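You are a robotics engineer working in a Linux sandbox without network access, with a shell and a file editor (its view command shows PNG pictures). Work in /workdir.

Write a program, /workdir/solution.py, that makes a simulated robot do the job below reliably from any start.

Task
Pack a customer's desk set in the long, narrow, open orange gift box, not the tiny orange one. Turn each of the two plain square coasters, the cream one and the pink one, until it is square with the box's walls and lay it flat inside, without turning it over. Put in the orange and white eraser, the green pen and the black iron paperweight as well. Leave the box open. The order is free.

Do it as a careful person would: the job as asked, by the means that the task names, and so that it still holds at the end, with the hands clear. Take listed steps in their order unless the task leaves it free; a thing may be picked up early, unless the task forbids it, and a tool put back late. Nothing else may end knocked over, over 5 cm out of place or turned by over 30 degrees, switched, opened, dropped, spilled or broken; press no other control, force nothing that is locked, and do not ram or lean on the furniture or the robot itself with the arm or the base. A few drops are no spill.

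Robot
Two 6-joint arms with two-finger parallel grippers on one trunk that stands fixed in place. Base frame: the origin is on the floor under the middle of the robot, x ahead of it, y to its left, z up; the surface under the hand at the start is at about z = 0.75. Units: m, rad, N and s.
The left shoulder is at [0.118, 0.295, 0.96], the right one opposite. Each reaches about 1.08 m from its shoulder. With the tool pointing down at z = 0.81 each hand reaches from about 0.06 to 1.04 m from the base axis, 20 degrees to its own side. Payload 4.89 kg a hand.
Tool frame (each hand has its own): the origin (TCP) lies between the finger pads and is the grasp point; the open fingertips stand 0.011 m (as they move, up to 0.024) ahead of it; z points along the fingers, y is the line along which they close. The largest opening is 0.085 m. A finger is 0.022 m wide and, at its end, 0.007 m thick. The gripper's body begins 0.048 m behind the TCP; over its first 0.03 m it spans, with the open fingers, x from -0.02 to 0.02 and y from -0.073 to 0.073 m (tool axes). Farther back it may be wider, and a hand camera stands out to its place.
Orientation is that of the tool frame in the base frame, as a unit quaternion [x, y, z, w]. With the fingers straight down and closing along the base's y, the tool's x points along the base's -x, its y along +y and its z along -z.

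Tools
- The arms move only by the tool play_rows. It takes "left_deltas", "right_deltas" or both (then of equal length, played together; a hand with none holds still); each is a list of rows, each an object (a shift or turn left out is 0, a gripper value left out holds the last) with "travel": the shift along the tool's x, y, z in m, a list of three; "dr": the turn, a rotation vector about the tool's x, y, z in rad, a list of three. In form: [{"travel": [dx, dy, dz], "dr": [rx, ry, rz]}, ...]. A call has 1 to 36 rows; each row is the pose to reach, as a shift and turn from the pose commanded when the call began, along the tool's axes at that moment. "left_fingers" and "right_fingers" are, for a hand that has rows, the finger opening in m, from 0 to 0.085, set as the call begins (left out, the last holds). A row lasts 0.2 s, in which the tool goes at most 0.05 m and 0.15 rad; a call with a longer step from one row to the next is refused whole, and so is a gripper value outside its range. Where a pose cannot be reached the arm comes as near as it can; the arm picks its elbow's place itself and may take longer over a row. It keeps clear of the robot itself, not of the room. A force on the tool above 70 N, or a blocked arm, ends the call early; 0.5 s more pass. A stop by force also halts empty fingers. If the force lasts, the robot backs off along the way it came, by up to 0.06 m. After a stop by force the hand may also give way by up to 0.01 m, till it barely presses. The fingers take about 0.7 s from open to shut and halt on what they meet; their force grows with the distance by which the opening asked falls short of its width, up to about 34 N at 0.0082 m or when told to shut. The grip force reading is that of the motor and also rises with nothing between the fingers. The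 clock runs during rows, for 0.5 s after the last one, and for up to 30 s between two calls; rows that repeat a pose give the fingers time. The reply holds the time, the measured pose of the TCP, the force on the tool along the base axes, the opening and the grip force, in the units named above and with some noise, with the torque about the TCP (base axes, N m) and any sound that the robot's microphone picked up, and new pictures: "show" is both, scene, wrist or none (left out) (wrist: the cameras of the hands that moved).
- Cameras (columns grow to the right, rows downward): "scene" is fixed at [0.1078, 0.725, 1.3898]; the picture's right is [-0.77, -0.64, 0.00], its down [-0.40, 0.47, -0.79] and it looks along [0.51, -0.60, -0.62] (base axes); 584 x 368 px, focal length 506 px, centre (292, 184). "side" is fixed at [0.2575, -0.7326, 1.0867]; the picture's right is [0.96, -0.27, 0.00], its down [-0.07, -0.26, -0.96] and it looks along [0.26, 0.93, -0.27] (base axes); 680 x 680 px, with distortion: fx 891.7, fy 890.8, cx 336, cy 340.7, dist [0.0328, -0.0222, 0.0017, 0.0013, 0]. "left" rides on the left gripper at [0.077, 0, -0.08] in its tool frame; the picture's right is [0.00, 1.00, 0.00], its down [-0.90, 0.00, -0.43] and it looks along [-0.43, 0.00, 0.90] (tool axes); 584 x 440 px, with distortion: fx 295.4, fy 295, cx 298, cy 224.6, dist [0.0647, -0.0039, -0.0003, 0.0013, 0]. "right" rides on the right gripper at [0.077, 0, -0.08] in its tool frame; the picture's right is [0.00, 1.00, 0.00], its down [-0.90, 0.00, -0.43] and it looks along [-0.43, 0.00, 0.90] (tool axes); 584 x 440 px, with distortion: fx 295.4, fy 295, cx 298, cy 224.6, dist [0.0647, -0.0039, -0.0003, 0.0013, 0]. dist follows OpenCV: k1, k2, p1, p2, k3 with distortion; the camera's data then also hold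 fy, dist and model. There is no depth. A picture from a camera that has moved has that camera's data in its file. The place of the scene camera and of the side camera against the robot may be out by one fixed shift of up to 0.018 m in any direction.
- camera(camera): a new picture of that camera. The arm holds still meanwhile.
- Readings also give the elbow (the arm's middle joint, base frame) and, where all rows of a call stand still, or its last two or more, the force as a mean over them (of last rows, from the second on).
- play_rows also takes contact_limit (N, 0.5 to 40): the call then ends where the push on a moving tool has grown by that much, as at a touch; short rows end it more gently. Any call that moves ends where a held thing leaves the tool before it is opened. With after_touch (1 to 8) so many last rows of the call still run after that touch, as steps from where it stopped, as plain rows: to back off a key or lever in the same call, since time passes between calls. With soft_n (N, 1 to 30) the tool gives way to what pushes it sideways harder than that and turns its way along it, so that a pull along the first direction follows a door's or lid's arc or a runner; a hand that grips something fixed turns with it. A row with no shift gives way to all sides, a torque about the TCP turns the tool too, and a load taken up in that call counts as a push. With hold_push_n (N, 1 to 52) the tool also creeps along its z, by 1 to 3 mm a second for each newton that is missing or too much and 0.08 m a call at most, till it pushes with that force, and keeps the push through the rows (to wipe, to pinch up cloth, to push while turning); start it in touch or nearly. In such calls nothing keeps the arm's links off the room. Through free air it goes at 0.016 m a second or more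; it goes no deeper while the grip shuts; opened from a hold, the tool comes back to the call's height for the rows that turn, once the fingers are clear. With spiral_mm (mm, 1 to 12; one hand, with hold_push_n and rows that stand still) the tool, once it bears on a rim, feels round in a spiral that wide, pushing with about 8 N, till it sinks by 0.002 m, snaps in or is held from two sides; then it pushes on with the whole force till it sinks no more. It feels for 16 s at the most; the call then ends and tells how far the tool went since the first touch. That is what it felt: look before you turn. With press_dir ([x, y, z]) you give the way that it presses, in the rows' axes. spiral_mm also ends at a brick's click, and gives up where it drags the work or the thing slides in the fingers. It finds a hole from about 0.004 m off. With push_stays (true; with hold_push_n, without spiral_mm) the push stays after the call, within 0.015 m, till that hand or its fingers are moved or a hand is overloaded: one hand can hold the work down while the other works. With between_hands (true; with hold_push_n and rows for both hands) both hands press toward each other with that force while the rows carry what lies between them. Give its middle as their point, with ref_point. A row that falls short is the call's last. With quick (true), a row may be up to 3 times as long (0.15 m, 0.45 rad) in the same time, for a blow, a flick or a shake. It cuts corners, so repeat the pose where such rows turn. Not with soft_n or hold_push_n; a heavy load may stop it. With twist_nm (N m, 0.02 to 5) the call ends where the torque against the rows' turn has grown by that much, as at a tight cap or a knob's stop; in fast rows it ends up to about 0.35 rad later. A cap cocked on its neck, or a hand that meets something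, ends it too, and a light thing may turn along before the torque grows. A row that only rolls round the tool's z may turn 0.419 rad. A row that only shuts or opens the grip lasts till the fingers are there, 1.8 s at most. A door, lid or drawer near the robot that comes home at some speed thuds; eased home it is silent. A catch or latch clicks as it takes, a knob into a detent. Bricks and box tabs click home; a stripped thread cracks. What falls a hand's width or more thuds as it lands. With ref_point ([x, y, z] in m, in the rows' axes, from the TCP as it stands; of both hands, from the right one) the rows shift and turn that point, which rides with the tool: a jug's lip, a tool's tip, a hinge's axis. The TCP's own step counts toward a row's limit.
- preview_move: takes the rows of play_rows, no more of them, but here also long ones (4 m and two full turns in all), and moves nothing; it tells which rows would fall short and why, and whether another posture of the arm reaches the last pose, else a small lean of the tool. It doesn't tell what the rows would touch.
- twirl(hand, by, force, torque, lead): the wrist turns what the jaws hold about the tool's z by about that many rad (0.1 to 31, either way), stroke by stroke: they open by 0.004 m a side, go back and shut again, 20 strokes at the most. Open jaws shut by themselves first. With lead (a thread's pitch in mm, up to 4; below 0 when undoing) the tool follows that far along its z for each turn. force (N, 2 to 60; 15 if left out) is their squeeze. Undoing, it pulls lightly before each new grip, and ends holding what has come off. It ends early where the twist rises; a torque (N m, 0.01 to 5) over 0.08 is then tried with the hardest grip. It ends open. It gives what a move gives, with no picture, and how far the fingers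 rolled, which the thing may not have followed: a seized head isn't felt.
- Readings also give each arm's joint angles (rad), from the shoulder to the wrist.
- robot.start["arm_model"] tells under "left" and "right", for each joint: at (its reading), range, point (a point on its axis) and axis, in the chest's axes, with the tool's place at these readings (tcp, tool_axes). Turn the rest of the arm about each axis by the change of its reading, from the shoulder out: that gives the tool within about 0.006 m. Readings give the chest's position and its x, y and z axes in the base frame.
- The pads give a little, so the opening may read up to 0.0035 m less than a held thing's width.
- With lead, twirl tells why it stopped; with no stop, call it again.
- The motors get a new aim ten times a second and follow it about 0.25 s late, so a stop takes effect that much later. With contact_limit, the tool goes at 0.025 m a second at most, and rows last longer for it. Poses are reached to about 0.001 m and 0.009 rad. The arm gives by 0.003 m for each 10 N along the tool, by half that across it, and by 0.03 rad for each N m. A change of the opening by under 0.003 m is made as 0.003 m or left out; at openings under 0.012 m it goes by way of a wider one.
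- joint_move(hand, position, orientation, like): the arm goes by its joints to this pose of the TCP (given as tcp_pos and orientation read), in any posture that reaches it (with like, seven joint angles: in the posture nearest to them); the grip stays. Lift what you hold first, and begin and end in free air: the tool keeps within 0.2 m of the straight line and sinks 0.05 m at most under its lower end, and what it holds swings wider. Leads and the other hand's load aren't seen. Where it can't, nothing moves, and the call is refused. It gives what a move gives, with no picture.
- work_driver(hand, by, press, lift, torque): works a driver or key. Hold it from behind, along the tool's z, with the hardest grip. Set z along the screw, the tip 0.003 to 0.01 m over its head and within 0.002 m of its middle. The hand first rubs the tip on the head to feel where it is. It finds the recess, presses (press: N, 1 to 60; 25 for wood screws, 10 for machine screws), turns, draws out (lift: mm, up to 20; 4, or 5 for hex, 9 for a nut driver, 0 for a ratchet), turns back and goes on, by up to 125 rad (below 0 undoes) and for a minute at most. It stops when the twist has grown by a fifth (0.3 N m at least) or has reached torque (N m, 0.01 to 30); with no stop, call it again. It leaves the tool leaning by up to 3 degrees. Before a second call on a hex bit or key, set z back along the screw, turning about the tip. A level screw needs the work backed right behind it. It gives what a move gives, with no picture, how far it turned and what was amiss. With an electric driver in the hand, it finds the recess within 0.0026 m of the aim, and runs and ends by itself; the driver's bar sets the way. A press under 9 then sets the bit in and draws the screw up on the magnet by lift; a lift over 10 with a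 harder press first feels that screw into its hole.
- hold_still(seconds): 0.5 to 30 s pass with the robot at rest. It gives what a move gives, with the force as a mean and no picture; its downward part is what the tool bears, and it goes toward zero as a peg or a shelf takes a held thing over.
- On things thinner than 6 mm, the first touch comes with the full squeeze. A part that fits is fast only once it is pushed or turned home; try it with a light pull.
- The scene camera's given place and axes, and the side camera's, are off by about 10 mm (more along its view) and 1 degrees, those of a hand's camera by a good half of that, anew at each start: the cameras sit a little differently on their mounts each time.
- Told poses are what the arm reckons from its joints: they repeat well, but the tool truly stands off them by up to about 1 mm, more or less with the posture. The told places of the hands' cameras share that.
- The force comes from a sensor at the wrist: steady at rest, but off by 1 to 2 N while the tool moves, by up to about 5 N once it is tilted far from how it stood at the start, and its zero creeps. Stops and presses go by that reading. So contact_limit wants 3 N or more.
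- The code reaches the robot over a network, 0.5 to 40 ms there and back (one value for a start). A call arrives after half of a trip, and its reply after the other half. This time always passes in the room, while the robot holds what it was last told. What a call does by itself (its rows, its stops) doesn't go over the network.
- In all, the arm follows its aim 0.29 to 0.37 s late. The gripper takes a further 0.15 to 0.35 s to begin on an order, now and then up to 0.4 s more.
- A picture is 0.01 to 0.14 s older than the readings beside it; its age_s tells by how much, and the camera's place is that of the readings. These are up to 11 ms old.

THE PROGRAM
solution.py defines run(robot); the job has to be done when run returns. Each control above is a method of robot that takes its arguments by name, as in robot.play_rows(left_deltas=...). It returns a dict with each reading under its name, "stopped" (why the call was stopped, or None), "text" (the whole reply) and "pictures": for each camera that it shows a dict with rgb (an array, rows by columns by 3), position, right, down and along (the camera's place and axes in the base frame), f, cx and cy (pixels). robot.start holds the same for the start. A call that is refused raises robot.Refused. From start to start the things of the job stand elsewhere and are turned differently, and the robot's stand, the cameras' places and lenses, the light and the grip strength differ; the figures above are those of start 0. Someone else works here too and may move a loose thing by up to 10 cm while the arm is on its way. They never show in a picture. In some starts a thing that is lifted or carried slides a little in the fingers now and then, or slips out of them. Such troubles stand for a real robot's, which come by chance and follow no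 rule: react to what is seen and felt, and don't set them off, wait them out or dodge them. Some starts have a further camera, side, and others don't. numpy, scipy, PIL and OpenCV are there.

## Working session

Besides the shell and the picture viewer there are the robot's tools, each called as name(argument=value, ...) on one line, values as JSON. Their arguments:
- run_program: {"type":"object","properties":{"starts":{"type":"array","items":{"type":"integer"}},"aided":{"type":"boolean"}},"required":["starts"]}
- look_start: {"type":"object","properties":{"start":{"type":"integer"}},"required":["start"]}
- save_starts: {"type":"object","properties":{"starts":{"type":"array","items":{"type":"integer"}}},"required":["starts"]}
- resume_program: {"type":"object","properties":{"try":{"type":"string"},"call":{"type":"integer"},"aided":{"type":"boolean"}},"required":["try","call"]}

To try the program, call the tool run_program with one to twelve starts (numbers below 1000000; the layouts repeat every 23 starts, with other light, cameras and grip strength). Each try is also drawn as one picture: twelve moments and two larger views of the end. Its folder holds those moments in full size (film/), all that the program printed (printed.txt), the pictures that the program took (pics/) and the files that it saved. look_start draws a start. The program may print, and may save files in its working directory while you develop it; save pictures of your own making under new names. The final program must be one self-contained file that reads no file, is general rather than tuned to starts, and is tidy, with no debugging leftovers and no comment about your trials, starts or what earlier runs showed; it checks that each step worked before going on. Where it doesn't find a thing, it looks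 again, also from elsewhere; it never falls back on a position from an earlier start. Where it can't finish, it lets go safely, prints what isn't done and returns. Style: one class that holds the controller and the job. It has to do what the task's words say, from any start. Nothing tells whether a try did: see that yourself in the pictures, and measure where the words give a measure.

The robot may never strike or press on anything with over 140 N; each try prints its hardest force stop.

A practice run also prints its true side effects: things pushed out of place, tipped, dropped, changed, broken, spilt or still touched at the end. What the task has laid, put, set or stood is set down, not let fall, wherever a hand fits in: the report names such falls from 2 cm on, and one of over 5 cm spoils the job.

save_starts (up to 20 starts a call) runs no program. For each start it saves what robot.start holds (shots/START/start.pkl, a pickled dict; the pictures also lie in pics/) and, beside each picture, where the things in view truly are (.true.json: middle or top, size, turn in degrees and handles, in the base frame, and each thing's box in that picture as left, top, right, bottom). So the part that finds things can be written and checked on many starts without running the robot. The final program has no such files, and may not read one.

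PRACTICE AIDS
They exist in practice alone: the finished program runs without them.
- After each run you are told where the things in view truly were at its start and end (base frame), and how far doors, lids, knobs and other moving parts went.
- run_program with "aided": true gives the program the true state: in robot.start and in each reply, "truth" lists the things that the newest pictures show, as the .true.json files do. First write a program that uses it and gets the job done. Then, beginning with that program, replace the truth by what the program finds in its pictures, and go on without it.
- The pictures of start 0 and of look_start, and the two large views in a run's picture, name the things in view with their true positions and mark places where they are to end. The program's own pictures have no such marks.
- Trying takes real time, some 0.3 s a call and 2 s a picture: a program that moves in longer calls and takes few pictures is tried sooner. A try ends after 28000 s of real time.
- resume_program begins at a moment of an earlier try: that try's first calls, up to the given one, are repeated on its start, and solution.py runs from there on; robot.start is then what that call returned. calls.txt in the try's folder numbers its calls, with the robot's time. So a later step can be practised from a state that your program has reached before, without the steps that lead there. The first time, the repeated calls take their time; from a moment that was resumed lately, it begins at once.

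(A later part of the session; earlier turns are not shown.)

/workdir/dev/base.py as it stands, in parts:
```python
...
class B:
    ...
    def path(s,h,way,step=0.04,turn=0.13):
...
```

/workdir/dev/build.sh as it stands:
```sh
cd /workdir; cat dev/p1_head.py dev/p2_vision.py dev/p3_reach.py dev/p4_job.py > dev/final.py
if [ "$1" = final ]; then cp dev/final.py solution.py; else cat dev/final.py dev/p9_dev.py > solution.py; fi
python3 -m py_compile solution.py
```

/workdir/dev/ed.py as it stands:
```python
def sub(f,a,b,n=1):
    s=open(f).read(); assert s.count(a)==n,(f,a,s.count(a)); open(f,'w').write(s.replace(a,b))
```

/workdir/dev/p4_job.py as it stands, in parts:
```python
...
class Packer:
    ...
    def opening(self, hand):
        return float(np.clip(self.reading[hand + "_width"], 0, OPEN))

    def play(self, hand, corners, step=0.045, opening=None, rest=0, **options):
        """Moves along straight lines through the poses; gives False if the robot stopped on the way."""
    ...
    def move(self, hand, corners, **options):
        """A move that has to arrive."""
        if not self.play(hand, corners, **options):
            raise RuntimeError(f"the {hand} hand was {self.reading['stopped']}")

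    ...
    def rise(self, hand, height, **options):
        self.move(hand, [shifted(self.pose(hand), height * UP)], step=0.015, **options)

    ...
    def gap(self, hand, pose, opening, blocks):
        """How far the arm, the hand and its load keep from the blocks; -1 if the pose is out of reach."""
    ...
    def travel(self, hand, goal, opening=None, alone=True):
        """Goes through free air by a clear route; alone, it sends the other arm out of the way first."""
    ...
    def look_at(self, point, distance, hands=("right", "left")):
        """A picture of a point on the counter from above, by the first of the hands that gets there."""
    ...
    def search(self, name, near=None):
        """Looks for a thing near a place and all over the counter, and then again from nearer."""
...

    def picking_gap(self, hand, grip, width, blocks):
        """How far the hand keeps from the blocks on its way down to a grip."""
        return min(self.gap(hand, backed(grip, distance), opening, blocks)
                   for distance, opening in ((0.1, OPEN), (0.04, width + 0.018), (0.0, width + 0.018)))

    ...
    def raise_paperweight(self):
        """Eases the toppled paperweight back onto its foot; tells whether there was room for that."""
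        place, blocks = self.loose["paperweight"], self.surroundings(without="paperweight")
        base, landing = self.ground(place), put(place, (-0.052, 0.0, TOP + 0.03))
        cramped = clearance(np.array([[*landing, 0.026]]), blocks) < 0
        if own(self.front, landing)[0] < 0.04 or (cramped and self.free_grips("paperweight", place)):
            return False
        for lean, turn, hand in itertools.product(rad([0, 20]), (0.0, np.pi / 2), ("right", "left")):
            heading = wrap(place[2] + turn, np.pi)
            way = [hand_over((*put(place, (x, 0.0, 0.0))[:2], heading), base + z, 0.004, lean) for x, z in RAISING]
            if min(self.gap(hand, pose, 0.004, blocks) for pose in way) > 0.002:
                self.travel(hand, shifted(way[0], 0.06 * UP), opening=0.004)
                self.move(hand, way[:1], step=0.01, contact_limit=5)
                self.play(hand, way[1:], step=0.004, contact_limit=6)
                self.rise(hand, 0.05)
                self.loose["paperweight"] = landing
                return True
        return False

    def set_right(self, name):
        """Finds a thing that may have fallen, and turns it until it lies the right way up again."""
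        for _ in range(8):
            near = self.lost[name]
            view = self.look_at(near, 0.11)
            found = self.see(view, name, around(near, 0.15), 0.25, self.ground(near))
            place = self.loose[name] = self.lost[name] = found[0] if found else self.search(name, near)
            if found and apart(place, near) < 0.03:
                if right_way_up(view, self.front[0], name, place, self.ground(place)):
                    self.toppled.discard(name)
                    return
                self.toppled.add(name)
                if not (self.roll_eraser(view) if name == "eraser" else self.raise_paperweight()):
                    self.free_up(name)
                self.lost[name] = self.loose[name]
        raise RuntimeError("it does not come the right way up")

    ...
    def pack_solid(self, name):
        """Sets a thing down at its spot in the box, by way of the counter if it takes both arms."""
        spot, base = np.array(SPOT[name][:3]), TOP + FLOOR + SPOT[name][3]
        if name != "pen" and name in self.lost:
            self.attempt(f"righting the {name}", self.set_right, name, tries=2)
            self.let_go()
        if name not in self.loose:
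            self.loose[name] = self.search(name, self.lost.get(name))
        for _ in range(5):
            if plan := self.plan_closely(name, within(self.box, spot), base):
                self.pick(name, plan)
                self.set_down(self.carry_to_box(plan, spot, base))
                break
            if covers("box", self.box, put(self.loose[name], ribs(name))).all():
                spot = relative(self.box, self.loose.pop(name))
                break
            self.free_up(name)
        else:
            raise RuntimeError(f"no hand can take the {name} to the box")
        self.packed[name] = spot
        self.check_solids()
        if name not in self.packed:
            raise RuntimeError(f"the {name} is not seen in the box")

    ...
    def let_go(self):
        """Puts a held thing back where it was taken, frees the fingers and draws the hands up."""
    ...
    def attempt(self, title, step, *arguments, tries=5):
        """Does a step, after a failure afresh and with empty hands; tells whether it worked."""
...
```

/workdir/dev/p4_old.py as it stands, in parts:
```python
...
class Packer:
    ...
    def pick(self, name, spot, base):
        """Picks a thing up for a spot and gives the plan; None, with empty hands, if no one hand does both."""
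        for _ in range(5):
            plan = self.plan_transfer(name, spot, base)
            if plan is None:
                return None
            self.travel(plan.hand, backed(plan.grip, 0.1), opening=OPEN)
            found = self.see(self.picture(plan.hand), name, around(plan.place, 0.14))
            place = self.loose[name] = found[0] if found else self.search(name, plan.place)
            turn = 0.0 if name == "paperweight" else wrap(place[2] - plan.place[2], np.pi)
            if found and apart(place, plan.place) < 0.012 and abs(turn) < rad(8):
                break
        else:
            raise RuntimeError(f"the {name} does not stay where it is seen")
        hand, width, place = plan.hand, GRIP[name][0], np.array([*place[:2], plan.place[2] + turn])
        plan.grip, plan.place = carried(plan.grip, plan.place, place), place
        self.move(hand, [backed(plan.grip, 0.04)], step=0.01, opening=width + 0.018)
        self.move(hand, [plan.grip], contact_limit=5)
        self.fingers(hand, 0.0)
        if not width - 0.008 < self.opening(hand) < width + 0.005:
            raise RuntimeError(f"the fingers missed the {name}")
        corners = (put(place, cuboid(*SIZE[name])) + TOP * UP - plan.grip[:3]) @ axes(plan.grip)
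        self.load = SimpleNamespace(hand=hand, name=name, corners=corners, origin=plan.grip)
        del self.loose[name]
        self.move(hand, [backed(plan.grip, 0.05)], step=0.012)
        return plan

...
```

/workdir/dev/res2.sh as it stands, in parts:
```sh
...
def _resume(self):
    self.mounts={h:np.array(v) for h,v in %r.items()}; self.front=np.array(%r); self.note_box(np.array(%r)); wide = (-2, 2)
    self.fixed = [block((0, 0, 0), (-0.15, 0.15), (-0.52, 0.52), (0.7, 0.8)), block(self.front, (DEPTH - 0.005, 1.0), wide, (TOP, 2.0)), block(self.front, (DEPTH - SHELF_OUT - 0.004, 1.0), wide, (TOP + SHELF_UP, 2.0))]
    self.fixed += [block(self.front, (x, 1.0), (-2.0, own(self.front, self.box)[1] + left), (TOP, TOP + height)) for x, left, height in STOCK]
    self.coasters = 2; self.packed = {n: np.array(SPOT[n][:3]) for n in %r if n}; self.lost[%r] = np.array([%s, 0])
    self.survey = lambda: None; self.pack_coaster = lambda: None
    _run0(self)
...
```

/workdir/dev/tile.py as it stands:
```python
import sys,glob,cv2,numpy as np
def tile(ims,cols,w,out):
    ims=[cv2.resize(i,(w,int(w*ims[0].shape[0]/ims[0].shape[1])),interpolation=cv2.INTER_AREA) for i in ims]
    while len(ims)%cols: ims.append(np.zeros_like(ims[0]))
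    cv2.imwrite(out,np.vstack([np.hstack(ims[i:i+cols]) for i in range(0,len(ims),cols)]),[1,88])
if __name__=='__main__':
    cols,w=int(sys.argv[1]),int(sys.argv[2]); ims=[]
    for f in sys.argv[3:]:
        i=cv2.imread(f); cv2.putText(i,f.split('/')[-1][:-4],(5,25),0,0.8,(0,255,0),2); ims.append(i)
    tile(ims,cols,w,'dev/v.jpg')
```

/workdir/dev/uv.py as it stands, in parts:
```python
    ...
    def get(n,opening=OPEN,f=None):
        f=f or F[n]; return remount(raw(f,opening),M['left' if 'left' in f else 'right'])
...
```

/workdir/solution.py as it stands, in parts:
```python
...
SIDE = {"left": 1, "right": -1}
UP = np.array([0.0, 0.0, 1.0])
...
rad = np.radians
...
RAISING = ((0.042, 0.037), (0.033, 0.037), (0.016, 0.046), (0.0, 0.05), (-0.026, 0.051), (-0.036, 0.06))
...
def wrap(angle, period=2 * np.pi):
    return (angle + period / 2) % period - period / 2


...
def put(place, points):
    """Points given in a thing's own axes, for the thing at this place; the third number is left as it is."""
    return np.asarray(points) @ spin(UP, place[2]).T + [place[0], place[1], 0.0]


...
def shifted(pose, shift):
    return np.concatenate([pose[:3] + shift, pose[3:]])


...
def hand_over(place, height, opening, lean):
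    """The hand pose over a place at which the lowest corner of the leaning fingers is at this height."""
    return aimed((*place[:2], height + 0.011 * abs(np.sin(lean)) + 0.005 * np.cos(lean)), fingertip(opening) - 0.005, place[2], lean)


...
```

```bash
cd /workdir; sed -n 18,110p runs/032_start117/log.txt | cut -c1-230; grep -n "> raise\|> set_aside\|> pick\|> rake" runs/032_start117/log.txt | head; python3 - <<'E'
import glob,sys; sys.path.insert(0,'dev')
from tile import tile
import cv2
F=sorted(glob.glob('runs/032_start117/pics/*.png'),key=lambda f:int(f.split('/')[-1].split('_')[0]))[2:11]
tile([cv2.imread(f) for f in F],3,500,'dev/v.jpg')
E
```

```text
  #10 move<picture r 2 t295  [0.6073 0.0004 1.0066] [  0. -10.   0.] F [-1.1, -1.3, 0.2] w 0.0848 g 0.0  
  #11 camera right paperweight[0.399, 0.65, 1.072] y-27 t10
   find paperweight [ 0.6797 -0.2525  3.014 ] q0.24 err(280.7 -902.5 0.0)
  #12 move<travel r 19 t300  [ 0.3964 -0.6486  1.1013] [-0.  0.  0.] F [0.4, 0.2, 0.4] w 0.0848 g 0.1  
  #13 move<travel l 14 t303 {'left_fingers': 0.085} [0.6068 0.2493 1.007 ] [  0. -10.   0.] F [0.1, -1.4, 0.0] w 0.0851 g 0.0  ['heard: thud, thud, thud']
> picture left
  #14 move<picture l 2 t304  [0.6069 0.2494 1.0068] [  0. -10.   0.] F [0.0, -1.3, 0.0] w 0.0851 g 0.1  
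  #15 camera left paperweight[-0.302, 0.548, 0.016] y-9 t127
   find paperweight
  #16 move<travel l 14 t308  [0.3994 0.6504 1.099 ] [ 0.  0. -0.] F [0.2, -0.4, -0.4] w 0.0851 g 0.0  
  #17 move<travel r 14 t311 {'right_fingers': 0.085} [ 0.6048 -0.2491  1.0054] [  0. -10.   0.] F [-1.0, -1.2, 0.7] w 0.0848 g 0.0  
> picture right
  #18 move<picture r 2 t312  [ 0.6049 -0.2493  1.0056] [  0. -10.   0.] F [-0.9, -1.1, 0.5] w 0.0848 g 0.0  
  #19 camera right paperweight[-0.285, 0.575, 0.016] y141 t127
   find paperweight
  #20 move<travel r 14 t316  [ 0.4007 -0.6503  1.1011] [0. 0. 0.] F [0.5, -0.3, 0.4] w 0.0848 g 0.0  
  #21 move<travel l 9 t318 {'left_fingers': 0.085} [0.6076 0.4998 1.0058] [  0. -10.   0.] F [0.0, -0.7, 0.5] w 0.0851 g 0.1  
> picture left
  #22 move<picture l 2 t319  [0.6074 0.4997 1.0056] [  0. -10.   0.] F [0.4, -0.9, 0.2] w 0.0851 g 0.1  
  #23 camera left
   find paperweight
  #24 move<travel l 9 t322  [0.3997 0.6501 1.0995] [-0.  0.  0.] F [0.3, -0.3, -0.4] w 0.0851 g 0.1  
  #25 move<travel r 20 t326 {'right_fingers': 0.085} [ 0.7379 -0.0006  1.0063] [ 0.  5. -0.] F [0.3, -0.1, 0.8] w 0.0848 g 0.0  
> picture right
  #26 move<picture r 2 t328  [ 0.738  -0.0006  1.0058] [ 0.  5. -0.] F [0.4, 0.1, 0.9] w 0.0848 g 0.1  
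  #27 camera right
   find paperweight [ 0.6686 -0.2306  0.0241] q0.05 err(953.6 -805.6 0.0)
  #28 move<travel r 20 t332  [ 0.3979 -0.6488  1.1028] [-0.  0. -0.] F [0.0, -0.2, 0.4] w 0.0848 g 0.1  
  #29 move<travel l 15 t336 {'left_fingers': 0.085} [0.7403 0.25   1.0116] [ 0.  5. -0.] F [-0.2, -0.1, -0.8] w 0.0851 g 0.1  
> picture left
  #30 move<picture l 2 t337  [0.7405 0.2501 1.0112] [ 0.  5. -0.] F [-0.3, 0.3, -0.8] w 0.0851 g 0.1  
  #31 camera left
   find paperweight
  #32 move<travel l 14 t341  [0.3994 0.6492 1.101 ] [-0.  0. -0.] F [0.3, -0.4, -0.3] w 0.0851 g 0.1  
  #33 move<travel r 15 t344 {'right_fingers': 0.085} [ 0.7368 -0.2492  1.0089] [-0.  5.  0.] F [0.7, 0.0, 0.8] w 0.0848 g 0.0  
> picture right
  #34 move<picture r 2 t345  [ 0.7369 -0.2493  1.0091] [-0.  5.  0.] F [0.8, 0.0, 0.7] w 0.0848 g 0.1  
  #35 camera right
   find paperweight
  #36 move<travel r 15 t349  [ 0.4009 -0.6506  1.1014] [ 0.  0. -0.] F [0.2, -0.3, 0.3] w 0.0848 g 0.0  
  #37 move<travel l 12 t352 {'left_fingers': 0.085} [0.7402 0.5008 1.0097] [0. 5. 0.] F [-0.2, 0.3, -0.4] w 0.0851 g 0.0  
> picture left
  #38 move<picture l 2 t353  [0.7401 0.5009 1.0085] [-0.  5.  0.] F [-0.2, 0.2, -0.4] w 0.0851 g 0.1  
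  #39 camera left
   find paperweight
  #40 move<travel l 12 t356  [0.3992 0.6495 1.0988] [-0.  0. -0.] F [0.1, -0.4, -0.6] w 0.0851 g 0.1  
  #41 move<travel r 16 t360 {'right_fingers': 0.085} [ 0.6402 -0.2103  0.9267] [  0. -10.   0.] F [-0.7, -1.4, 0.3] w 0.0848 g 0.1  
> picture right
  #42 move<picture r 2 t361  [ 0.6401 -0.2103  0.9269] [  0. -10.   0.] F [-0.9, -1.4, 0.6] w 0.0848 g 0.0  
  #43 camera right
   find paperweight
  #44 move<travel r 6 t364 {'right_fingers': 0.085} [ 0.5936 -0.0003  0.9268] [ -0. -10.  -0.] F [-1.3, -1.6, 0.0] w 0.0848 g 0.1  
> picture right
  #45 move<picture r 2 t366  [0.5931 0.0007 0.9269] [ -0. -10.  -0.] F [-1.3, -1.7, 0.4] w 0.0848 g 0.1  
  #46 camera right
   find paperweight [ 0.6664 -0.2411  3.2711] q0.15 err(951.4 -816.1 -0.0)
  #47 move<travel r 20 t371  [ 0.3983 -0.6494  1.0995] [-0.  0.  0.] F [-0.1, -0.4, 0.7] w 0.0848 g 0.0  
  #48 move<travel l 14 t374 {'left_fingers': 0.085} [0.5947 0.2513 0.927 ] [  0. -10.   0.] F [0.1, -0.9, 0.3] w 0.0851 g 0.0  
> picture left
  #49 move<picture l 2 t375  [0.5948 0.2515 0.9268] [  0. -10.   0.] F [0.1, -0.7, 0.1] w 0.0851 g 0.1  
  #50 camera left
   find paperweight
  #51 move<travel l 14 t379  [0.4002 0.6495 1.0998] [ 0. -0.  0.] F [0.2, -0.8, -0.8] w 0.0851 g 0.1  
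  #52 move<travel r 14 t382 {'right_fingers': 0.085} [ 0.5939 -0.2508  0.9263] [  0. -10.   0.] F [-1.0, -1.4, 0.7] w 0.0848 g 0.1  
> picture right
  #53 move<picture r 2 t383  [ 0.5939 -0.2511  0.9264] [  0. -10.   0.] F [-0.9, -1.7, 0.6] w 0.0848 g 0.0  
  #54 camera right
   find paperweight
  #55 move<travel r 14 t387  [ 0.3975 -0.6491  1.1007] [ 0.  0. -0.] F [-0.2, -0.2, 0.3] w 0.0848 g 0.0  
  #56 move<travel l 10 t389 {'left_fingers': 0.085} [0.5941 0.5    0.9283] [  0. -10.   0.] F [0.1, -0.9, 0.4] w 0.0851 g 0.1  
> picture left
  #57 move<picture l 2 t390  [0.5941 0.5003 0.9278] [  0. -10.   0.] F [0.0, -0.7, -0.2] w 0.0851 g 0.0  
  #58 camera left
   find paperweight
  #59 move<travel l 10 t393  [0.4005 0.6503 1.1003] [-0. -0.  0.] F [-0.2, -0.1, -0.6] w 0.0851 g 0.1  
  #60 move<travel r 21 t398 {'right_fingers': 0.085} [ 0.7468 -0.0003  0.9307] [-0.  5.  0.] F [0.6, 0.1, 1.2] w 0.0848 g 0.0  
> picture right
  #61 move<picture r 2 t399  [ 0.7472 -0.0006  0.9307] [-0.  5.  0.] F [0.5, -0.1, 0.8] w 0.0848 g 0.0  
  #62 camera right
   find paperweight
  #63 move<travel r 21 t404  [ 0.4024 -0.6515  1.0999] [ 0.  0. -0.] F [0.1, -0.2, 0.2] w 0.0848 g 0.1  
  #64 move<travel l 16 t408 {'left_fingers': 0.085} [0.7472 0.2487 0.9309] [ 0.  5. -0.] F [-0.5, -0.1, -0.1] w 0.0851 g 0.2  
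> picture left
  #65 move<picture l 2 t409  [0.7472 0.2489 0.9311] [ 0.  5. -0.] F [-0.4, 0.2, -0.3] w 0.0851 g 0.1  
  #66 camera left
   find paperweight
  #67 move<travel l 16 t413  [0.4008 0.6514 1.0992] [-0.  0.  0.] F [0.2, -0.4, -0.5] w 0.0851 g 0.1  
  #68 move<travel r 16 t416 {'right_fingers': 0.085} [ 0.6576 -0.2493  0.8984] [ 0. 35.  0.] F [2.2, 2.8, 0.6] w 0.0848 g 0.0  
> picture right
  #69 move<picture r 2 t418  [ 0.6576 -0.2496  0.8984] [ 0. 35.  0.] F [2.3, 2.7, 0.8] w 0.0848 g 0.2  
  #70 camera right
   find paperweight
  #71 move<travel r 16 t422  [ 0.3985 -0.6483  1.1004] [ 0.  0. -0.] F [0.0, -0.9, 0.2] w 0.0848 g 0.0  
1379:> pick eraser
1423:> pick pen
```

View /workdir/dev/v.jpg

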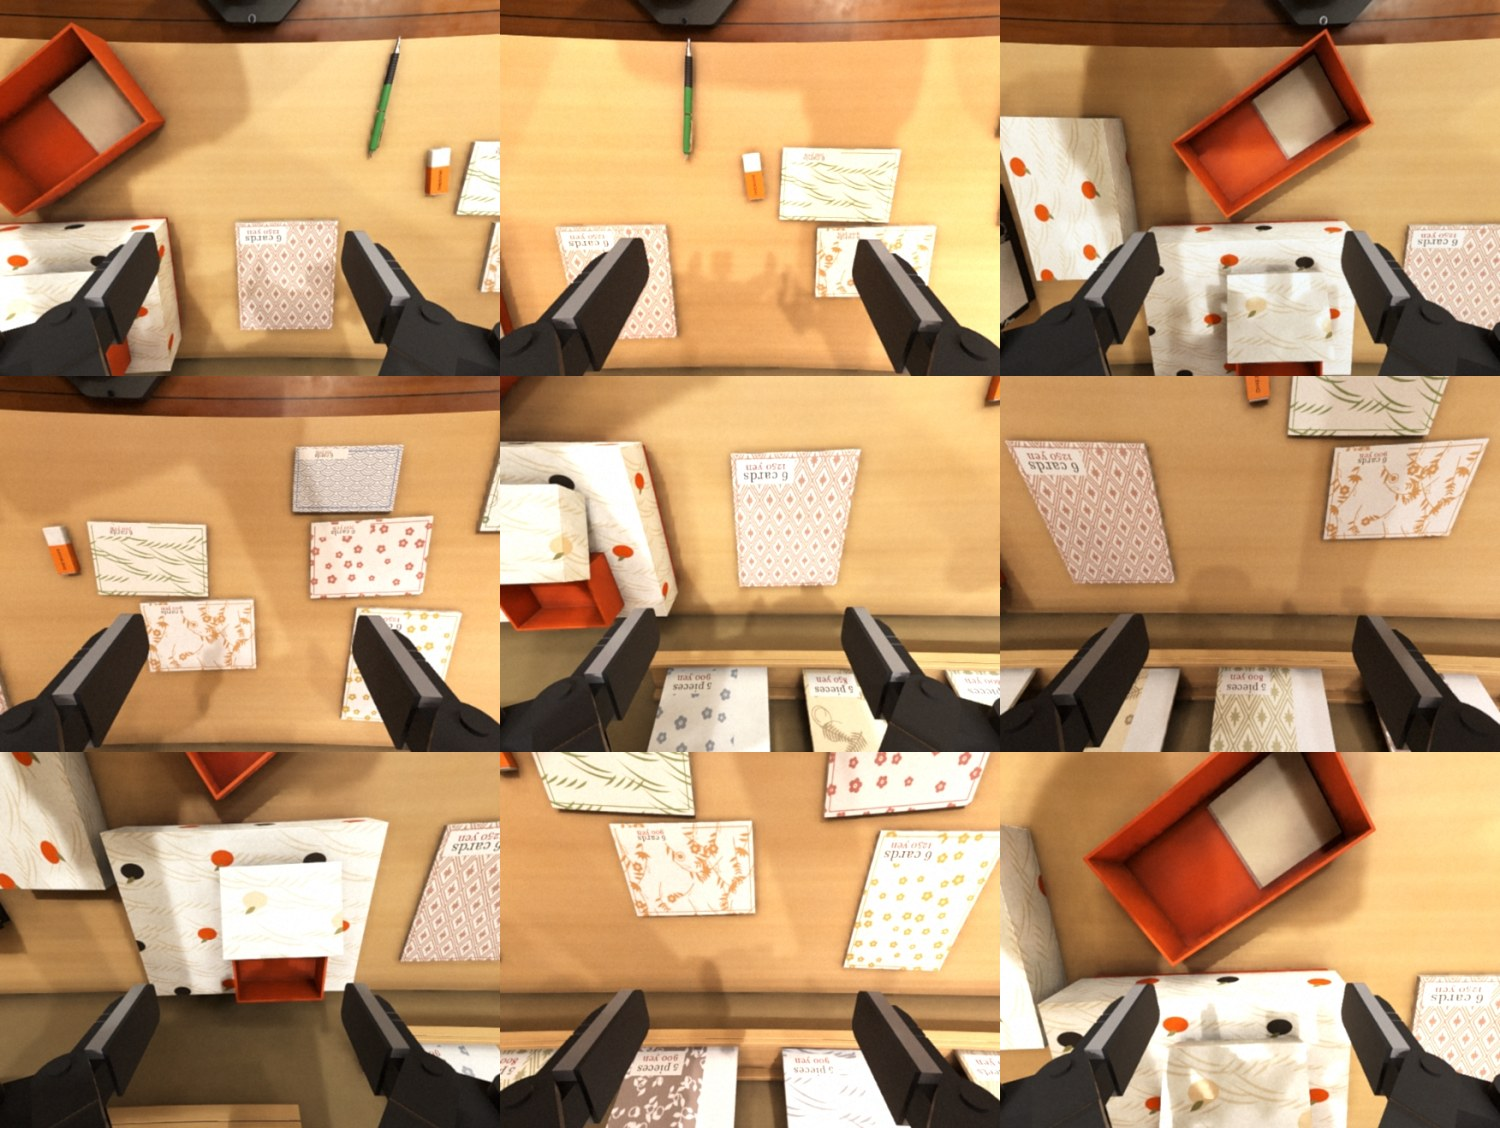

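```bash
cd /workdir/dev; head -4 ../runs/032_start117/log.txt | cut -c1-170; python3 - <<'E'
from ed import sub
f='p4_job.py'
sub(f,'''            near = self.lost[name]
            view = self.look_at(near, 0.11)
''','''            near = self.loose.get(name, self.lost[name])
            view = self.look_at(near, 0.11)
''')
sub(f,'place = self.loose[name] = self.lost[name] = found[0]','place = self.loose[name] = found[0]')
sub(f,'''                self.lost[name] = self.loose[name]
''','')
sub(f,'''        if name != "pen" and name in self.lost:
            self.attempt(f"righting the {name}", self.set_right, name, tries=2)
            self.let_go()
        if name not in self.loose:
            self.loose[name] = self.search(name, self.lost.get(name))
''','''        self.locate(name)
        if name != "pen" and name in self.lost:
            self.attempt(f"righting the {name}", self.set_right, name, tries=2)
            self.let_go()
            self.locate(name)
''')
sub(f,'''    def picking_gap(self''','''    def locate(self, name):
        if name not in self.loose:
            self.loose[name] = self.search(name, self.lost.get(name))

    def picking_gap(self''')
sub('res2.sh','''    self.survey = lambda: None;''','''    if any(0.005 < self.opening(h) < 0.07 and self.reading[h + "_grip_force"] > 10 for h in SIDE): return print("STILL HELD")
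    self.survey = lambda: None;''')
E
for s in 56 57 60 63; do echo == $s; grep -A6 "DROP paperweight" ../runs/018_start$s/log.txt | cut -c1-170 | head -8; grep -m1 "find box" ../runs/018_start$s/log.txt | cut -c1-60; done; cd ..;  sh dev/res2.sh 030_start117 0.560,-0.232,-56 "" paperweight 0.6088,-0.2097; python3 -m py_compile solution.py; sed -n '153,158p' runs/031_start117/calls.txt
```

```text
> pack_solid paperweight
> set_right paperweight
  #1 move<travel l 20 t283  [0.4501 0.435  1.0989] [-18.   3.  -0.] F [-0.1, 0.1, -3.6] w 0.0192 g 31.0  
  #2 move<travel l 5 t285  [0.3995 0.6502 1.1009] [0. 0. 0.] F [0.1, -0.5, -3.6] w 0.0192 g 30.7  
== 56
DROP paperweight out -0.022
  #48 move<_move l 20 t86  [0.6937 0.0073 1.0193] [-39.  10.  -0.] F [-0.1, -0.2, -3.4] w 0.0191 g 37.5  
  #49 move<_move l 11 t89  [ 0.6089 -0.24    1.0208] [-73.  10.  -0.] F [-0.3, 0.1, -3.6] w 0.0191 g 36.9  
  #50 move<_move l 4 t91 {'left_fingers': 0.0311} [ 0.6089 -0.2398  1.021 ] [-73.  10.  -0.] F [-0.5, 0.4, -0.7] w 0.0313 g 0.0  ['heard: thud']
  #51 move<_move l 1 t92 {'left_fingers': 0.0} [ 0.6089 -0.2398  1.0209] [-73.  10.  -0.] F [0.0, 0.4, -0.8] w 0.0 g 26.8  
!! pack_solid RuntimeError('the paperweight is gone from the fingers')
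> pack_solid paperweight
   find box [ 0.5621 -0.2403  2.3137] q0.88 err(0.1 0.7 -0.4
== 57
DROP paperweight out -0.017
  #48 move<_move l 20 t89  [0.6281 0.0588 0.8704] [-36.  10.  -0.] F [-0.6, 1.1, -3.2] w 0.0191 g 38.4  
  #49 move<_move l 10 t92  [ 0.625  -0.1674  0.8718] [-76.  10.  -0.] F [-0.6, 0.2, -2.9] w 0.0191 g 38.8  
  #50 move<_move l 4 t94 {'left_fingers': 0.0311} [ 0.625  -0.1674  0.8718] [-76.  10.  -0.] F [-0.5, 0.4, -0.4] w 0.0316 g 0.0  
  #51 move<_move l 1 t95 {'left_fingers': 0.0} [ 0.625  -0.1674  0.8718] [-76.  10.  -0.] F [-0.8, 0.0, -0.2] w 0.0 g 30.9  
!! pack_solid RuntimeError('the paperweight is gone from the fingers')
> pack_solid paperweight
   find box [ 0.6119 -0.2347  1.9681] q0.96 err(-0.1 -1.7 -0
== 60
DROP paperweight out 0.000
  #47 move<_move r 20 t85  [ 0.6541 -0.2076  0.901 ] [11. 20. -0.] F [0.8, -0.2, -2.5] w 0.0194 g 25.1  
  #48 move<_move r 3 t87  [ 0.6316 -0.2582  0.9019] [ 8. 20.  0.] F [0.2, -0.4, -3.0] w 0.0194 g 24.2  
  #49 move<_move r 4 t88 {'right_fingers': 0.0314} [ 0.6316 -0.2581  0.9019] [ 8. 20.  0.] F [0.4, -0.8, 0.2] w 0.0315 g 0.1  
  #50 move<_move r 1 t90 {'right_fingers': 0.0} [ 0.6316 -0.2581  0.9018] [ 8. 20.  0.] F [0.2, -0.9, 0.3] w 0.0 g 20.1  
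!! pack_solid RuntimeError('the paperweight is gone from the fingers')
> pack_solid paperweight
   find box [ 0.5861 -0.3577  1.5582] q0.97 err(-0.9 0.3 0.3
== 63
DROP paperweight out -0.019
  #48 move<_move l 20 t89  [0.7346 0.0922 1.0221] [ 2. 20. -0.] F [0.6, 0.0, -3.2] w 0.0192 g 28.4  
  #49 move<_move l 13 t93  [ 0.6268 -0.1828  1.0209] [ 5. 20. -0.] F [1.1, 0.9, -3.6] w 0.0192 g 28.5  
  #50 move<_move l 4 t95 {'left_fingers': 0.0312} [ 0.6274 -0.1825  1.0214] [ 6. 20. -0.] F [0.0, 0.2, -0.7] w 0.0316 g 0.0  ['heard: thud']
  #51 move<_move l 1 t96 {'left_fingers': 0.0} [ 0.6274 -0.1825  1.0214] [ 6. 20. -0.] F [0.2, 0.5, -0.4] w 0.0 g 23.4  
!! pack_solid RuntimeError('the paperweight is gone from the fingers')
> pack_solid paperweight
   find box [ 0.6007 -0.2182  1.688 ] q0.88 err(-0.3 -0.2 -0
153 273.4 s play_rows
154 277.9 s play_rows
155 282.7 s play_rows
156 284.3 s play_rows
157 288.5 s play_rows
158 289.6 s play_rows
```

resume_program(try="031_start117", call=156, aided=true)

```text
start 117: the program ran to its end; ended at 286 s after 0 calls; force stops 0; side effects: paperweight is still touched; picture: runs/033_start117/film.png
truly, at the start (base frame, m): cream pulp coaster middle [0.628, 0.042, 0.751], turned 178.0 degrees; small persimmon gift box top [0.563, -0.23, 0.753], turned -57.0 degrees; pink pulp coaster middle [0.528, 0.063, 0.751], turned -86.0 degrees; pen middle [0.531, 0.167, 0.755], turned 174.0 degrees; eraser middle [0.622, 0.248, 0.756], turned -173.0 degrees; iron paperweight middle [0.74, 0.188, 0.77], turned -26.0 degrees; small persimmon gift box middle [0.563, -0.23, 0.778], turned -57.0 degrees; orange trinket box lid middle [0.758, -0.223, 0.857], turned -88.0 degrees; grass greeting card pack middle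 [0.635, 0.36, 0.753], turned -91.0 degrees; large persimmon gift box lid middle [0.79, -0.255, 0.794], turned -89.0 degrees; orange trinket box middle [0.832, -0.22, 0.841], turned -88.0 degrees; scroll letter envelope pack middle [0.927, 0.255, 1.162], turned -90.0 degrees; lozenge letter envelope pack middle [0.927, 0.267, 0.967], turned -90.0 degrees; large persimmon gift box middle [0.79, -0.255, 0.784], turned -89.0 degrees; scroll letter envelope pack middle [0.927, 0.428, 0.967], turned -90.0 degrees; vine greeting card pack middle [0.75, 0.42, 0.753], turned -88.0 degrees
truly, at the end (base frame, m): cream pulp coaster middle [0.534, -0.188, 0.756], turned -56.0 degrees; small persimmon gift box top [0.562, -0.229, 0.753], turned -56.0 degrees; pink pulp coaster middle [0.537, -0.19, 0.754], turned 33.0 degrees; pen middle [0.531, 0.167, 0.755], turned 174.0 degrees; eraser middle [0.622, 0.248, 0.756], turned -173.0 degrees; iron paperweight middle [0.417, 0.648, 1.064], turned -29.0 degrees; small black vine gift box lid middle [0.558, -0.69, 0.787], turned -92.0 degrees; wave greeting card pack middle [0.532, 0.61, 0.753], turned -90.0 degrees; black trinket box lid middle [0.687, -0.682, 0.861], turned -89.0 degrees; small black vine gift box middle [0.558, -0.69, 0.778], turned -92.0 degrees; blossom greeting card pack middle [0.632, 0.65, 0.753], turned -87.0 degrees; fern greeting card pack middle [0.53, 0.85, 0.753], turned -90.0 degrees; small persimmon gift box lid middle [0.65, -0.48, 0.772], turned 0.0 degrees; large black vine gift box lid middle [0.725, -0.71, 0.795], turned -89.0 degrees
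STILL HELD
```

```bash
cd /workdir; sed -i 's/^    self.survey = lambda: None; self.pack_coaster = lambda: None/    self.survey = lambda: None; self.pack_coaster = lambda: None; self.packed.update({}); ps = self.pack_solid; self.pack_solid = lambda n: ps(n) if n == list(self.lost)[0] else None/' dev/res2.sh; sh dev/res2.sh 018_start60 0.586,-0.358,89.3 "" paperweight 0.64,-0.258; python3 -m py_compile solution.py
```

```text
(no output)
```

resume_program(try="018_start60", call=50, aided=true)

```text
start 60: the program ran to its end; ended at 142 s after 52 calls; force stops 0; side effects: paperweight tipped; paperweight was dropped, not set down; iron paperweight was let fall 10 cm into its place; picture: runs/034_start60/film.png
truly, at the start (base frame, m): cream pulp coaster middle [0.51, -0.172, 0.751], turned 163.0 degrees; small persimmon gift box top [0.587, -0.358, 0.753], turned 89.0 degrees; pink pulp coaster middle [0.501, -0.008, 0.751], turned 91.0 degrees; pen middle [0.596, 0.099, 0.755], turned 168.0 degrees; eraser middle [0.496, 0.263, 0.756], turned -112.0 degrees; iron paperweight middle [0.837, 0.188, 0.77], turned -16.0 degrees; orange trinket box lid middle [0.758, -0.323, 0.857], turned -88.0 degrees; small persimmon gift box middle [0.587, -0.358, 0.778], turned 89.0 degrees; large persimmon gift box lid middle [0.79, -0.355, 0.794], turned -89.0 degrees; orange trinket box middle [0.832, -0.32, 0.841], turned -88.0 degrees; large persimmon gift box middle [0.79, -0.355, 0.784], turned -89.0 degrees; lozenge postcard pack middle [0.929, -0.382, 1.054], turned -90.0 degrees; grass greeting card pack middle [0.635, 0.26, 0.753], turned -91.0 degrees; blossom letter envelope pack middle [0.927, -0.141, 0.967], turned -90.0 degrees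; small persimmon gift box lid middle [0.65, -0.58, 0.772], turned 0.0 degrees; fern letter envelope pack middle [0.926, -0.155, 1.162], turned -90.0 degrees
truly, at the end (base frame, m): cream pulp coaster middle [0.51, -0.172, 0.751], turned 163.0 degrees; small persimmon gift box top [0.587, -0.358, 0.753], turned 89.0 degrees; pink pulp coaster middle [0.501, -0.008, 0.751], turned 91.0 degrees; pen middle [0.596, 0.099, 0.755], turned 168.0 degrees; eraser middle [0.496, 0.263, 0.756], turned -112.0 degrees; iron paperweight middle [0.682, -0.204, 0.766], turned -57.0 degrees; small black vine gift box lid middle [0.558, -0.79, 0.787], turned -92.0 degrees; black trinket box lid middle [0.687, -0.782, 0.861], turned -89.0 degrees; small black vine gift box middle [0.558, -0.79, 0.778], turned -92.0 degrees; wave greeting card pack middle [0.532, 0.51, 0.753], turned -90.0 degrees; small persimmon gift box lid middle [0.65, -0.58, 0.772], turned 0.0 degrees; blossom greeting card pack middle [0.632, 0.55, 0.753], turned -87.0 degrees
righting the paperweight: no hand gets at the paperweight
righting the paperweight: no hand gets at the paperweight
paperweight: no hand gets at the paperweight
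righting the paperweight: no hand gets at the paperweight
righting the paperweight: no hand gets at the paperweight
paperweight: no hand gets at the paperweight
righting the paperweight: no hand gets at the paperweight
righting the paperweight: no hand gets at the paperweight
paperweight: no hand gets at the paperweight
righting the paperweight: no hand gets at the paperweight
righting the paperweight: no hand gets at the paperweight
paperweight: no hand gets at the paperweight
righting the paperweight: no hand gets at the paperweight
righting the paperweight: no hand gets at the paperweight
paperweight: no hand gets at the paperweight
righting the paperweight: no hand gets at the paperweight
righting the paperweight: no hand gets at the paperweight
paperweight: no hand gets at the paperweight
righting the paperweight: no hand gets at the paperweight
righting the paperweight: no hand gets at the paperweight
paperweight: no hand gets at the paperweight
righting the paperweight: no hand gets at the paperweight
righting the paperweight: no hand gets at the paperweight
paperweight: no hand gets at the paperweight
Not packed: paperweight, eraser, pen
```

```bash
cd /workdir; cut -c1-200 runs/034_start60/log.txt | grep -v "picture" | head -70
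```

```text
> pack_solid paperweight
> search paperweight [ 0.64  -0.258  0.   ]
  #1 move<travel r 9 t92 {'right_fingers': 0.085} [ 0.6848 -0.2581  1.0064] [  0. -10.  -0.] F [-0.7, -0.3, -0.1] w 0.0851 g 0.1  
  #3 camera right box[0.587, -0.358, 0.778] y89 t0 cream[0.51, -0.172, 0.751] y163 t0 pink[0.501, -0.008, 0.751] y91 t0 pen[0.596, 0.099, 0.755] y168 t0 eraser[0.496, 0.263, 0.756] y-112 t0 paperweigh
   find paperweight [ 0.6901 -0.1958  4.0024] q0.55 err(8.1 8.2 -0.0)
< search [ 0.6901 -0.1958  4.0024]
> set_right paperweight
  #4 move<travel r 9 t96 {'right_fingers': 0.085} [ 0.6529 -0.1955  0.8533] [ 0. 20.  0.] F [0.8, -0.5, 0.0] w 0.0851 g 0.0  
  #6 camera right
   find paperweight [ 0.6902 -0.1966  4.011 ] q0.44 err(8.2 7.4 -0.0)
   right_way_up paperweight False
> raise_paperweight
< raise_paperweight False
> rake paperweight
!! rake RuntimeError('no hand gets at the paperweight')
!! set_right RuntimeError('no hand gets at the paperweight')
> set_right paperweight
  #7 move<travel r 2 t98 {'right_fingers': 0.085} [ 0.6528 -0.1967  0.8534] [-0. 20. -0.] F [0.4, -1.0, 0.3] w 0.0851 g 0.1  
  #9 camera right
   find paperweight [ 0.6893 -0.1963  3.9726] q0.42 err(7.3 7.7 -0.0)
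   right_way_up paperweight False
> raise_paperweight
< raise_paperweight False
> rake paperweight
!! rake RuntimeError('no hand gets at the paperweight')
!! set_right RuntimeError('no hand gets at the paperweight')
> plan_closely paperweight [ 0.5723 -0.4168  1.5586] 0.753
> rake paperweight
!! rake RuntimeError('no hand gets at the paperweight')
!! pack_solid RuntimeError('no hand gets at the paperweight')
> pack_solid paperweight
> set_right paperweight
  #10 move<travel r 1 t101 {'right_fingers': 0.085} [ 0.6518 -0.196   0.8536] [ 0. 20.  0.] F [0.7, -0.9, 0.4] w 0.0851 g 0.2  
  #12 camera right
   find paperweight [ 0.6897 -0.1979  3.9373] q0.42 err(7.7 6.1 -0.0)
   right_way_up paperweight False
> raise_paperweight
< raise_paperweight False
> rake paperweight
!! rake RuntimeError('no hand gets at the paperweight')
!! set_right RuntimeError('no hand gets at the paperweight')
> set_right paperweight
  #13 move<travel r 2 t104 {'right_fingers': 0.085} [ 0.651  -0.1981  0.8534] [ 0. 20.  0.] F [0.7, -0.3, 0.0] w 0.0851 g 0.1  
  #15 camera right
   find paperweight [ 0.6905 -0.1977  3.9423] q0.45 err(8.5 6.3 0.0)
   right_way_up paperweight False
> raise_paperweight
< raise_paperweight False
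> rake paperweight
!! rake RuntimeError('no hand gets at the paperweight')
!! set_right RuntimeError('no hand gets at the paperweight')
> plan_closely paperweight [ 0.5723 -0.4168  1.5586] 0.753
> rake paperweight
!! rake RuntimeError('no hand gets at the paperweight')
!! pack_solid RuntimeError('no hand gets at the paperweight')
> pack_solid paperweight
> set_right paperweight
  #16 move<travel r 1 t106 {'right_fingers': 0.085} [ 0.6533 -0.1978  0.8531] [ 0. 20. -0.] F [0.4, -0.9, 0.4] w 0.0851 g 0.1  
  #18 camera right
   find paperweight [ 0.6894 -0.1972  3.9471] q0.44 err(7.4 6.8 0.0)
   right_way_up paperweight False
> raise_paperweight
< raise_paperweight False
> rake paperweight
!! rake RuntimeError('no hand gets at the paperweight')
!! set_right RuntimeError('no hand gets at the paperweight')
> set_right paperweight
  #19 move<travel r 2 t109 {'right_fingers': 0.085} [ 0.6518 -0.197   0.8536] [-0. 19. -0.] F [0.8, -1.0, -0.1] w 0.0851 g 0.1  
  #21 camera right
   find paperweight [ 0.69   -0.1979  3.9233] q0.42 err(8.0 6.1 0.0)
```

```bash
cd /workdir/runs; for d in 0{10,11,15,16,17,24,30}_*; do [ -f $d/log.txt ] && grep -H "left the tool" $d/log.txt | sed 's/\/log.txt//' | sed 's/F \[.*stopped in/ /' | cut -c1-130 | while read l; do n=$(echo "$l" | grep -o '#[0-9]*' | head -1); echo "$l $(grep -A3 "  $n " $d/log.txt | grep -o "the [a-z]* is gone" | head -1)"; done; done; ls -d 0{10,11,15,16,17,24,30}_* | wc -l; for d in 023_*; do echo $d $(grep -c gone $d/printed.txt) $(grep gone $d/printed.txt | cut -d: -f1 | tr '\n' ' '); done
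```

```text
011_start29:  #138 move<scoop r 4 t245  [0.4801 0.1252 0.8655] [-91.  -0.  45.]   row 4 (right hand): the held thing left the tool 
011_start29:!! scoop RuntimeError('the right hand was stopped: stopped in row 4 (right hand): the held thing left the tool; the co 
011_start29:!! pack_coaster RuntimeError('the right hand was stopped: stopped in row 4 (right hand): the held thing left the tool; 
011_start29:  #220 move<travel l 20 t413  [0.5764 0.0077 0.8544] [-23.   0.   0.]   row 13 (left hand): the held thing left the to 
011_start29:!! pack_solid RuntimeError('the left hand was stopped: stopped in row 13 (left hand): the held thing left the tool; th 
011_start32:  #62 move<travel r 12 t107  [ 0.5031 -0.1776  0.89  ] [-71.  -0.  45.]   row 5 (right hand): the held thing left the 
011_start32:!! pack_coaster RuntimeError('the right hand was stopped: stopped in row 5 (right hand): the held thing left the tool; 
011_start32:  #187 move<travel l 20 t353  [ 0.5383 -0.0503  0.8547] [-24.  -0.   0.]   row 20 (left hand): the held thing left the 
011_start32:!! pack_solid RuntimeError('the left hand was stopped: stopped in row 20 (left hand): the held thing left the tool; th 
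016_start42:  #98 move<travel r 21 t184  [ 0.5705 -0.0814  0.8897] [-60.  -0.  45.]   row 10 (right hand): the held thing left the the coaster is gone
016_start42:  #196 move<travel r 20 t384  [0.5942 0.1716 0.8557] [-93. -10.   0.]   row 8 (right hand): the held thing left the to the eraser is gone
016_start44:  #156 move<travel l 20 t292  [0.6247 0.0274 0.8544] [-6. -0. -0.]   row 17 (left hand): the held thing left the tool; the eraser is gone
024_start101:  #109 move<travel r 19 t194  [ 0.4972 -0.0339  0.8901] [-80.  -0.  45.]   row 6 (right hand): the held thing left th the coaster is gone
024_start111:  #144 move<travel r 20 t290  [ 0.6101 -0.1275  0.8553] [-22.   0.   0.]   row 20 (right hand): the held thing left t the eraser is gone
024_start111:  #174 move<travel r 20 t344  [0.7042 0.06   0.8829] [7. 0. 0.]   row 8 (right hand): the held thing left the tool; t the pen is gone
030_start117:  #142 move<pick l 5 t258  [0.7287 0.1873 0.8401] [ 1. 10.  0.]   row 5 (left hand): the held thing left the tool; th the paperweight is gone
030_start117:  #154 move<travel l 20 t278  [ 0.6078 -0.2062  0.8999] [-72.  10.   0.]   row 20 (left hand): the held thing left th the paperweight is gone
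030_start118:  #115 move<travel r 20 t213  [ 0.46   -0.1504  0.8897] [-74.   0.  45.]   row 7 (right hand): the held thing left th the coaster is gone
030_start119:  #155 move<travel l 16 t286  [0.5792 0.0212 0.8414] [ 0. 30.  0.]   row 15 (left hand): the held thing left the tool the paperweight is gone
030_start119:  #168 move<pick l 5 t317  [0.6191 0.055  0.8449] [ 0. 10.  0.]   row 5 (left hand): the held thing left the tool; th the paperweight is gone
030_start119:  #182 move<travel l 18 t350  [ 0.5968 -0.0103  0.871 ] [-8. 10.  0.]   row 4 (left hand): the held thing left the to the paperweight is gone
030_start119:  #196 move<travel l 17 t385  [ 0.5434 -0.1944  0.8693] [-30.  10.   0.]   row 11 (left hand): the held thing left th the paperweight is gone
53
023_start100 1 coaster
023_start101 3 coaster eraser pen
023_start102 1 paperweight
023_start103 0
023_start104 0
023_start105 0
023_start106 0
023_start107 0
023_start108 0
023_start109 3 coaster eraser pen
023_start110 0
023_start111 2 eraser pen
```

```bash
cd /workdir/dev; python3 - <<'E'
f='p4_job.py'
s=open(f).read()
a=s.index('        for lean, turn, hand in itertools.product(rad([0, 20])'); b=s.index('    def set_right(')
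s=s[:a]+'''        ways = []
        for lean, turn, hand in itertools.product(rad([0, 15, 30]), (0.0, np.pi / 2), SIDE):
            heading = wrap(place[2] + turn, np.pi)
            way = [hand_over((*put(place, (x, 0.0, 0.0))[:2], heading), base + z, 0.004, lean) for x, z in RAISING]
            ways.append((min(0.005, *(self.gap(hand, pose, 0.004, blocks) for pose in way)) - 0.005 * lean, hand, way))
        room, hand, way = max(ways, key=lambda item: item[0])
        if room < -0.025:       # the blocks err on the large side, and these moves end at a touch
            return False
        self.travel(hand, shifted(way[0], 0.07 * UP), opening=0.004)
        self.move(hand, way[:1], step=0.01, contact_limit=5)
        self.play(hand, way[1:], step=0.004, contact_limit=6)
        self.rise(hand, 0.06, contact_limit=8)
        self.loose["paperweight"] = landing
        return True

'''+s[b:]
open(f,'w').write(s)
E
cd ..; sh dev/res2.sh 018_start60 0.586,-0.358,89.3 "" paperweight 0.64,-0.258; python3 -m py_compile solution.py
```

```text
(no output)
```

resume_program(try="018_start60", call=50, aided=true)

```text
start 60: the program ran to its end; ended at 595 s after 254 calls; force stops 0; side effects: paperweight was dropped, not set down; picture: runs/035_start60/film.png
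truly, at the start (base frame, m): cream pulp coaster middle [0.51, -0.172, 0.751], turned 163.0 degrees; small persimmon gift box top [0.587, -0.358, 0.753], turned 89.0 degrees; pink pulp coaster middle [0.501, -0.008, 0.751], turned 91.0 degrees; pen middle [0.596, 0.099, 0.755], turned 168.0 degrees; eraser middle [0.496, 0.263, 0.756], turned -112.0 degrees; iron paperweight middle [0.837, 0.188, 0.77], turned -16.0 degrees; orange trinket box lid middle [0.758, -0.323, 0.857], turned -88.0 degrees; small persimmon gift box middle [0.587, -0.358, 0.778], turned 89.0 degrees; large persimmon gift box lid middle [0.79, -0.355, 0.794], turned -89.0 degrees; orange trinket box middle [0.832, -0.32, 0.841], turned -88.0 degrees; large persimmon gift box middle [0.79, -0.355, 0.784], turned -89.0 degrees; lozenge postcard pack middle [0.929, -0.382, 1.054], turned -90.0 degrees; grass greeting card pack middle [0.635, 0.26, 0.753], turned -91.0 degrees; blossom letter envelope pack middle [0.927, -0.141, 0.967], turned -90.0 degrees; small persimmon gift box lid middle [0.65, -0.58, 0.772], turned 0.0 degrees; fern letter envelope pack middle [0.926, -0.155, 1.162], turned -90.0 degrees
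truly, at the end (base frame, m): cream pulp coaster middle [0.51, -0.172, 0.751], turned 163.0 degrees; small persimmon gift box top [0.587, -0.358, 0.753], turned 89.0 degrees; pink pulp coaster middle [0.501, -0.008, 0.751], turned 91.0 degrees; pen middle [0.596, 0.099, 0.755], turned 168.0 degrees; eraser middle [0.496, 0.263, 0.756], turned -112.0 degrees; iron paperweight middle [0.821, -0.161, 0.77], turned -130.0 degrees; small black vine gift box lid middle [0.558, -0.79, 0.787], turned -92.0 degrees; black trinket box lid middle [0.687, -0.782, 0.861], turned -89.0 degrees; small black vine gift box middle [0.558, -0.79, 0.778], turned -92.0 degrees; wave greeting card pack middle [0.532, 0.51, 0.753], turned -90.0 degrees; small persimmon gift box lid middle [0.65, -0.58, 0.772], turned 0.0 degrees; blossom greeting card pack middle [0.632, 0.55, 0.753], turned -87.0 degrees
righting the paperweight: it does not come the right way up
righting the paperweight: it does not come the right way up
paperweight: no hand gets at the paperweight
righting the paperweight: it does not come the right way up
righting the paperweight: the left hand was stopped in row 6 (left hand): the force on the tool changed by as much as was asked; the commanded pose now lies on the row's line, as far along as the tool got
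paperweight: no hand gets at the paperweight
righting the paperweight: it does not come the right way up
paperweight: no hand gets at the paperweight
paperweight: no hand gets at the paperweight
paperweight: no hand gets at the paperweight
paperweight: no hand gets at the paperweight
paperweight: no hand gets at the paperweight
paperweight: no hand gets at the paperweight
Not packed: paperweight, eraser, pen
```

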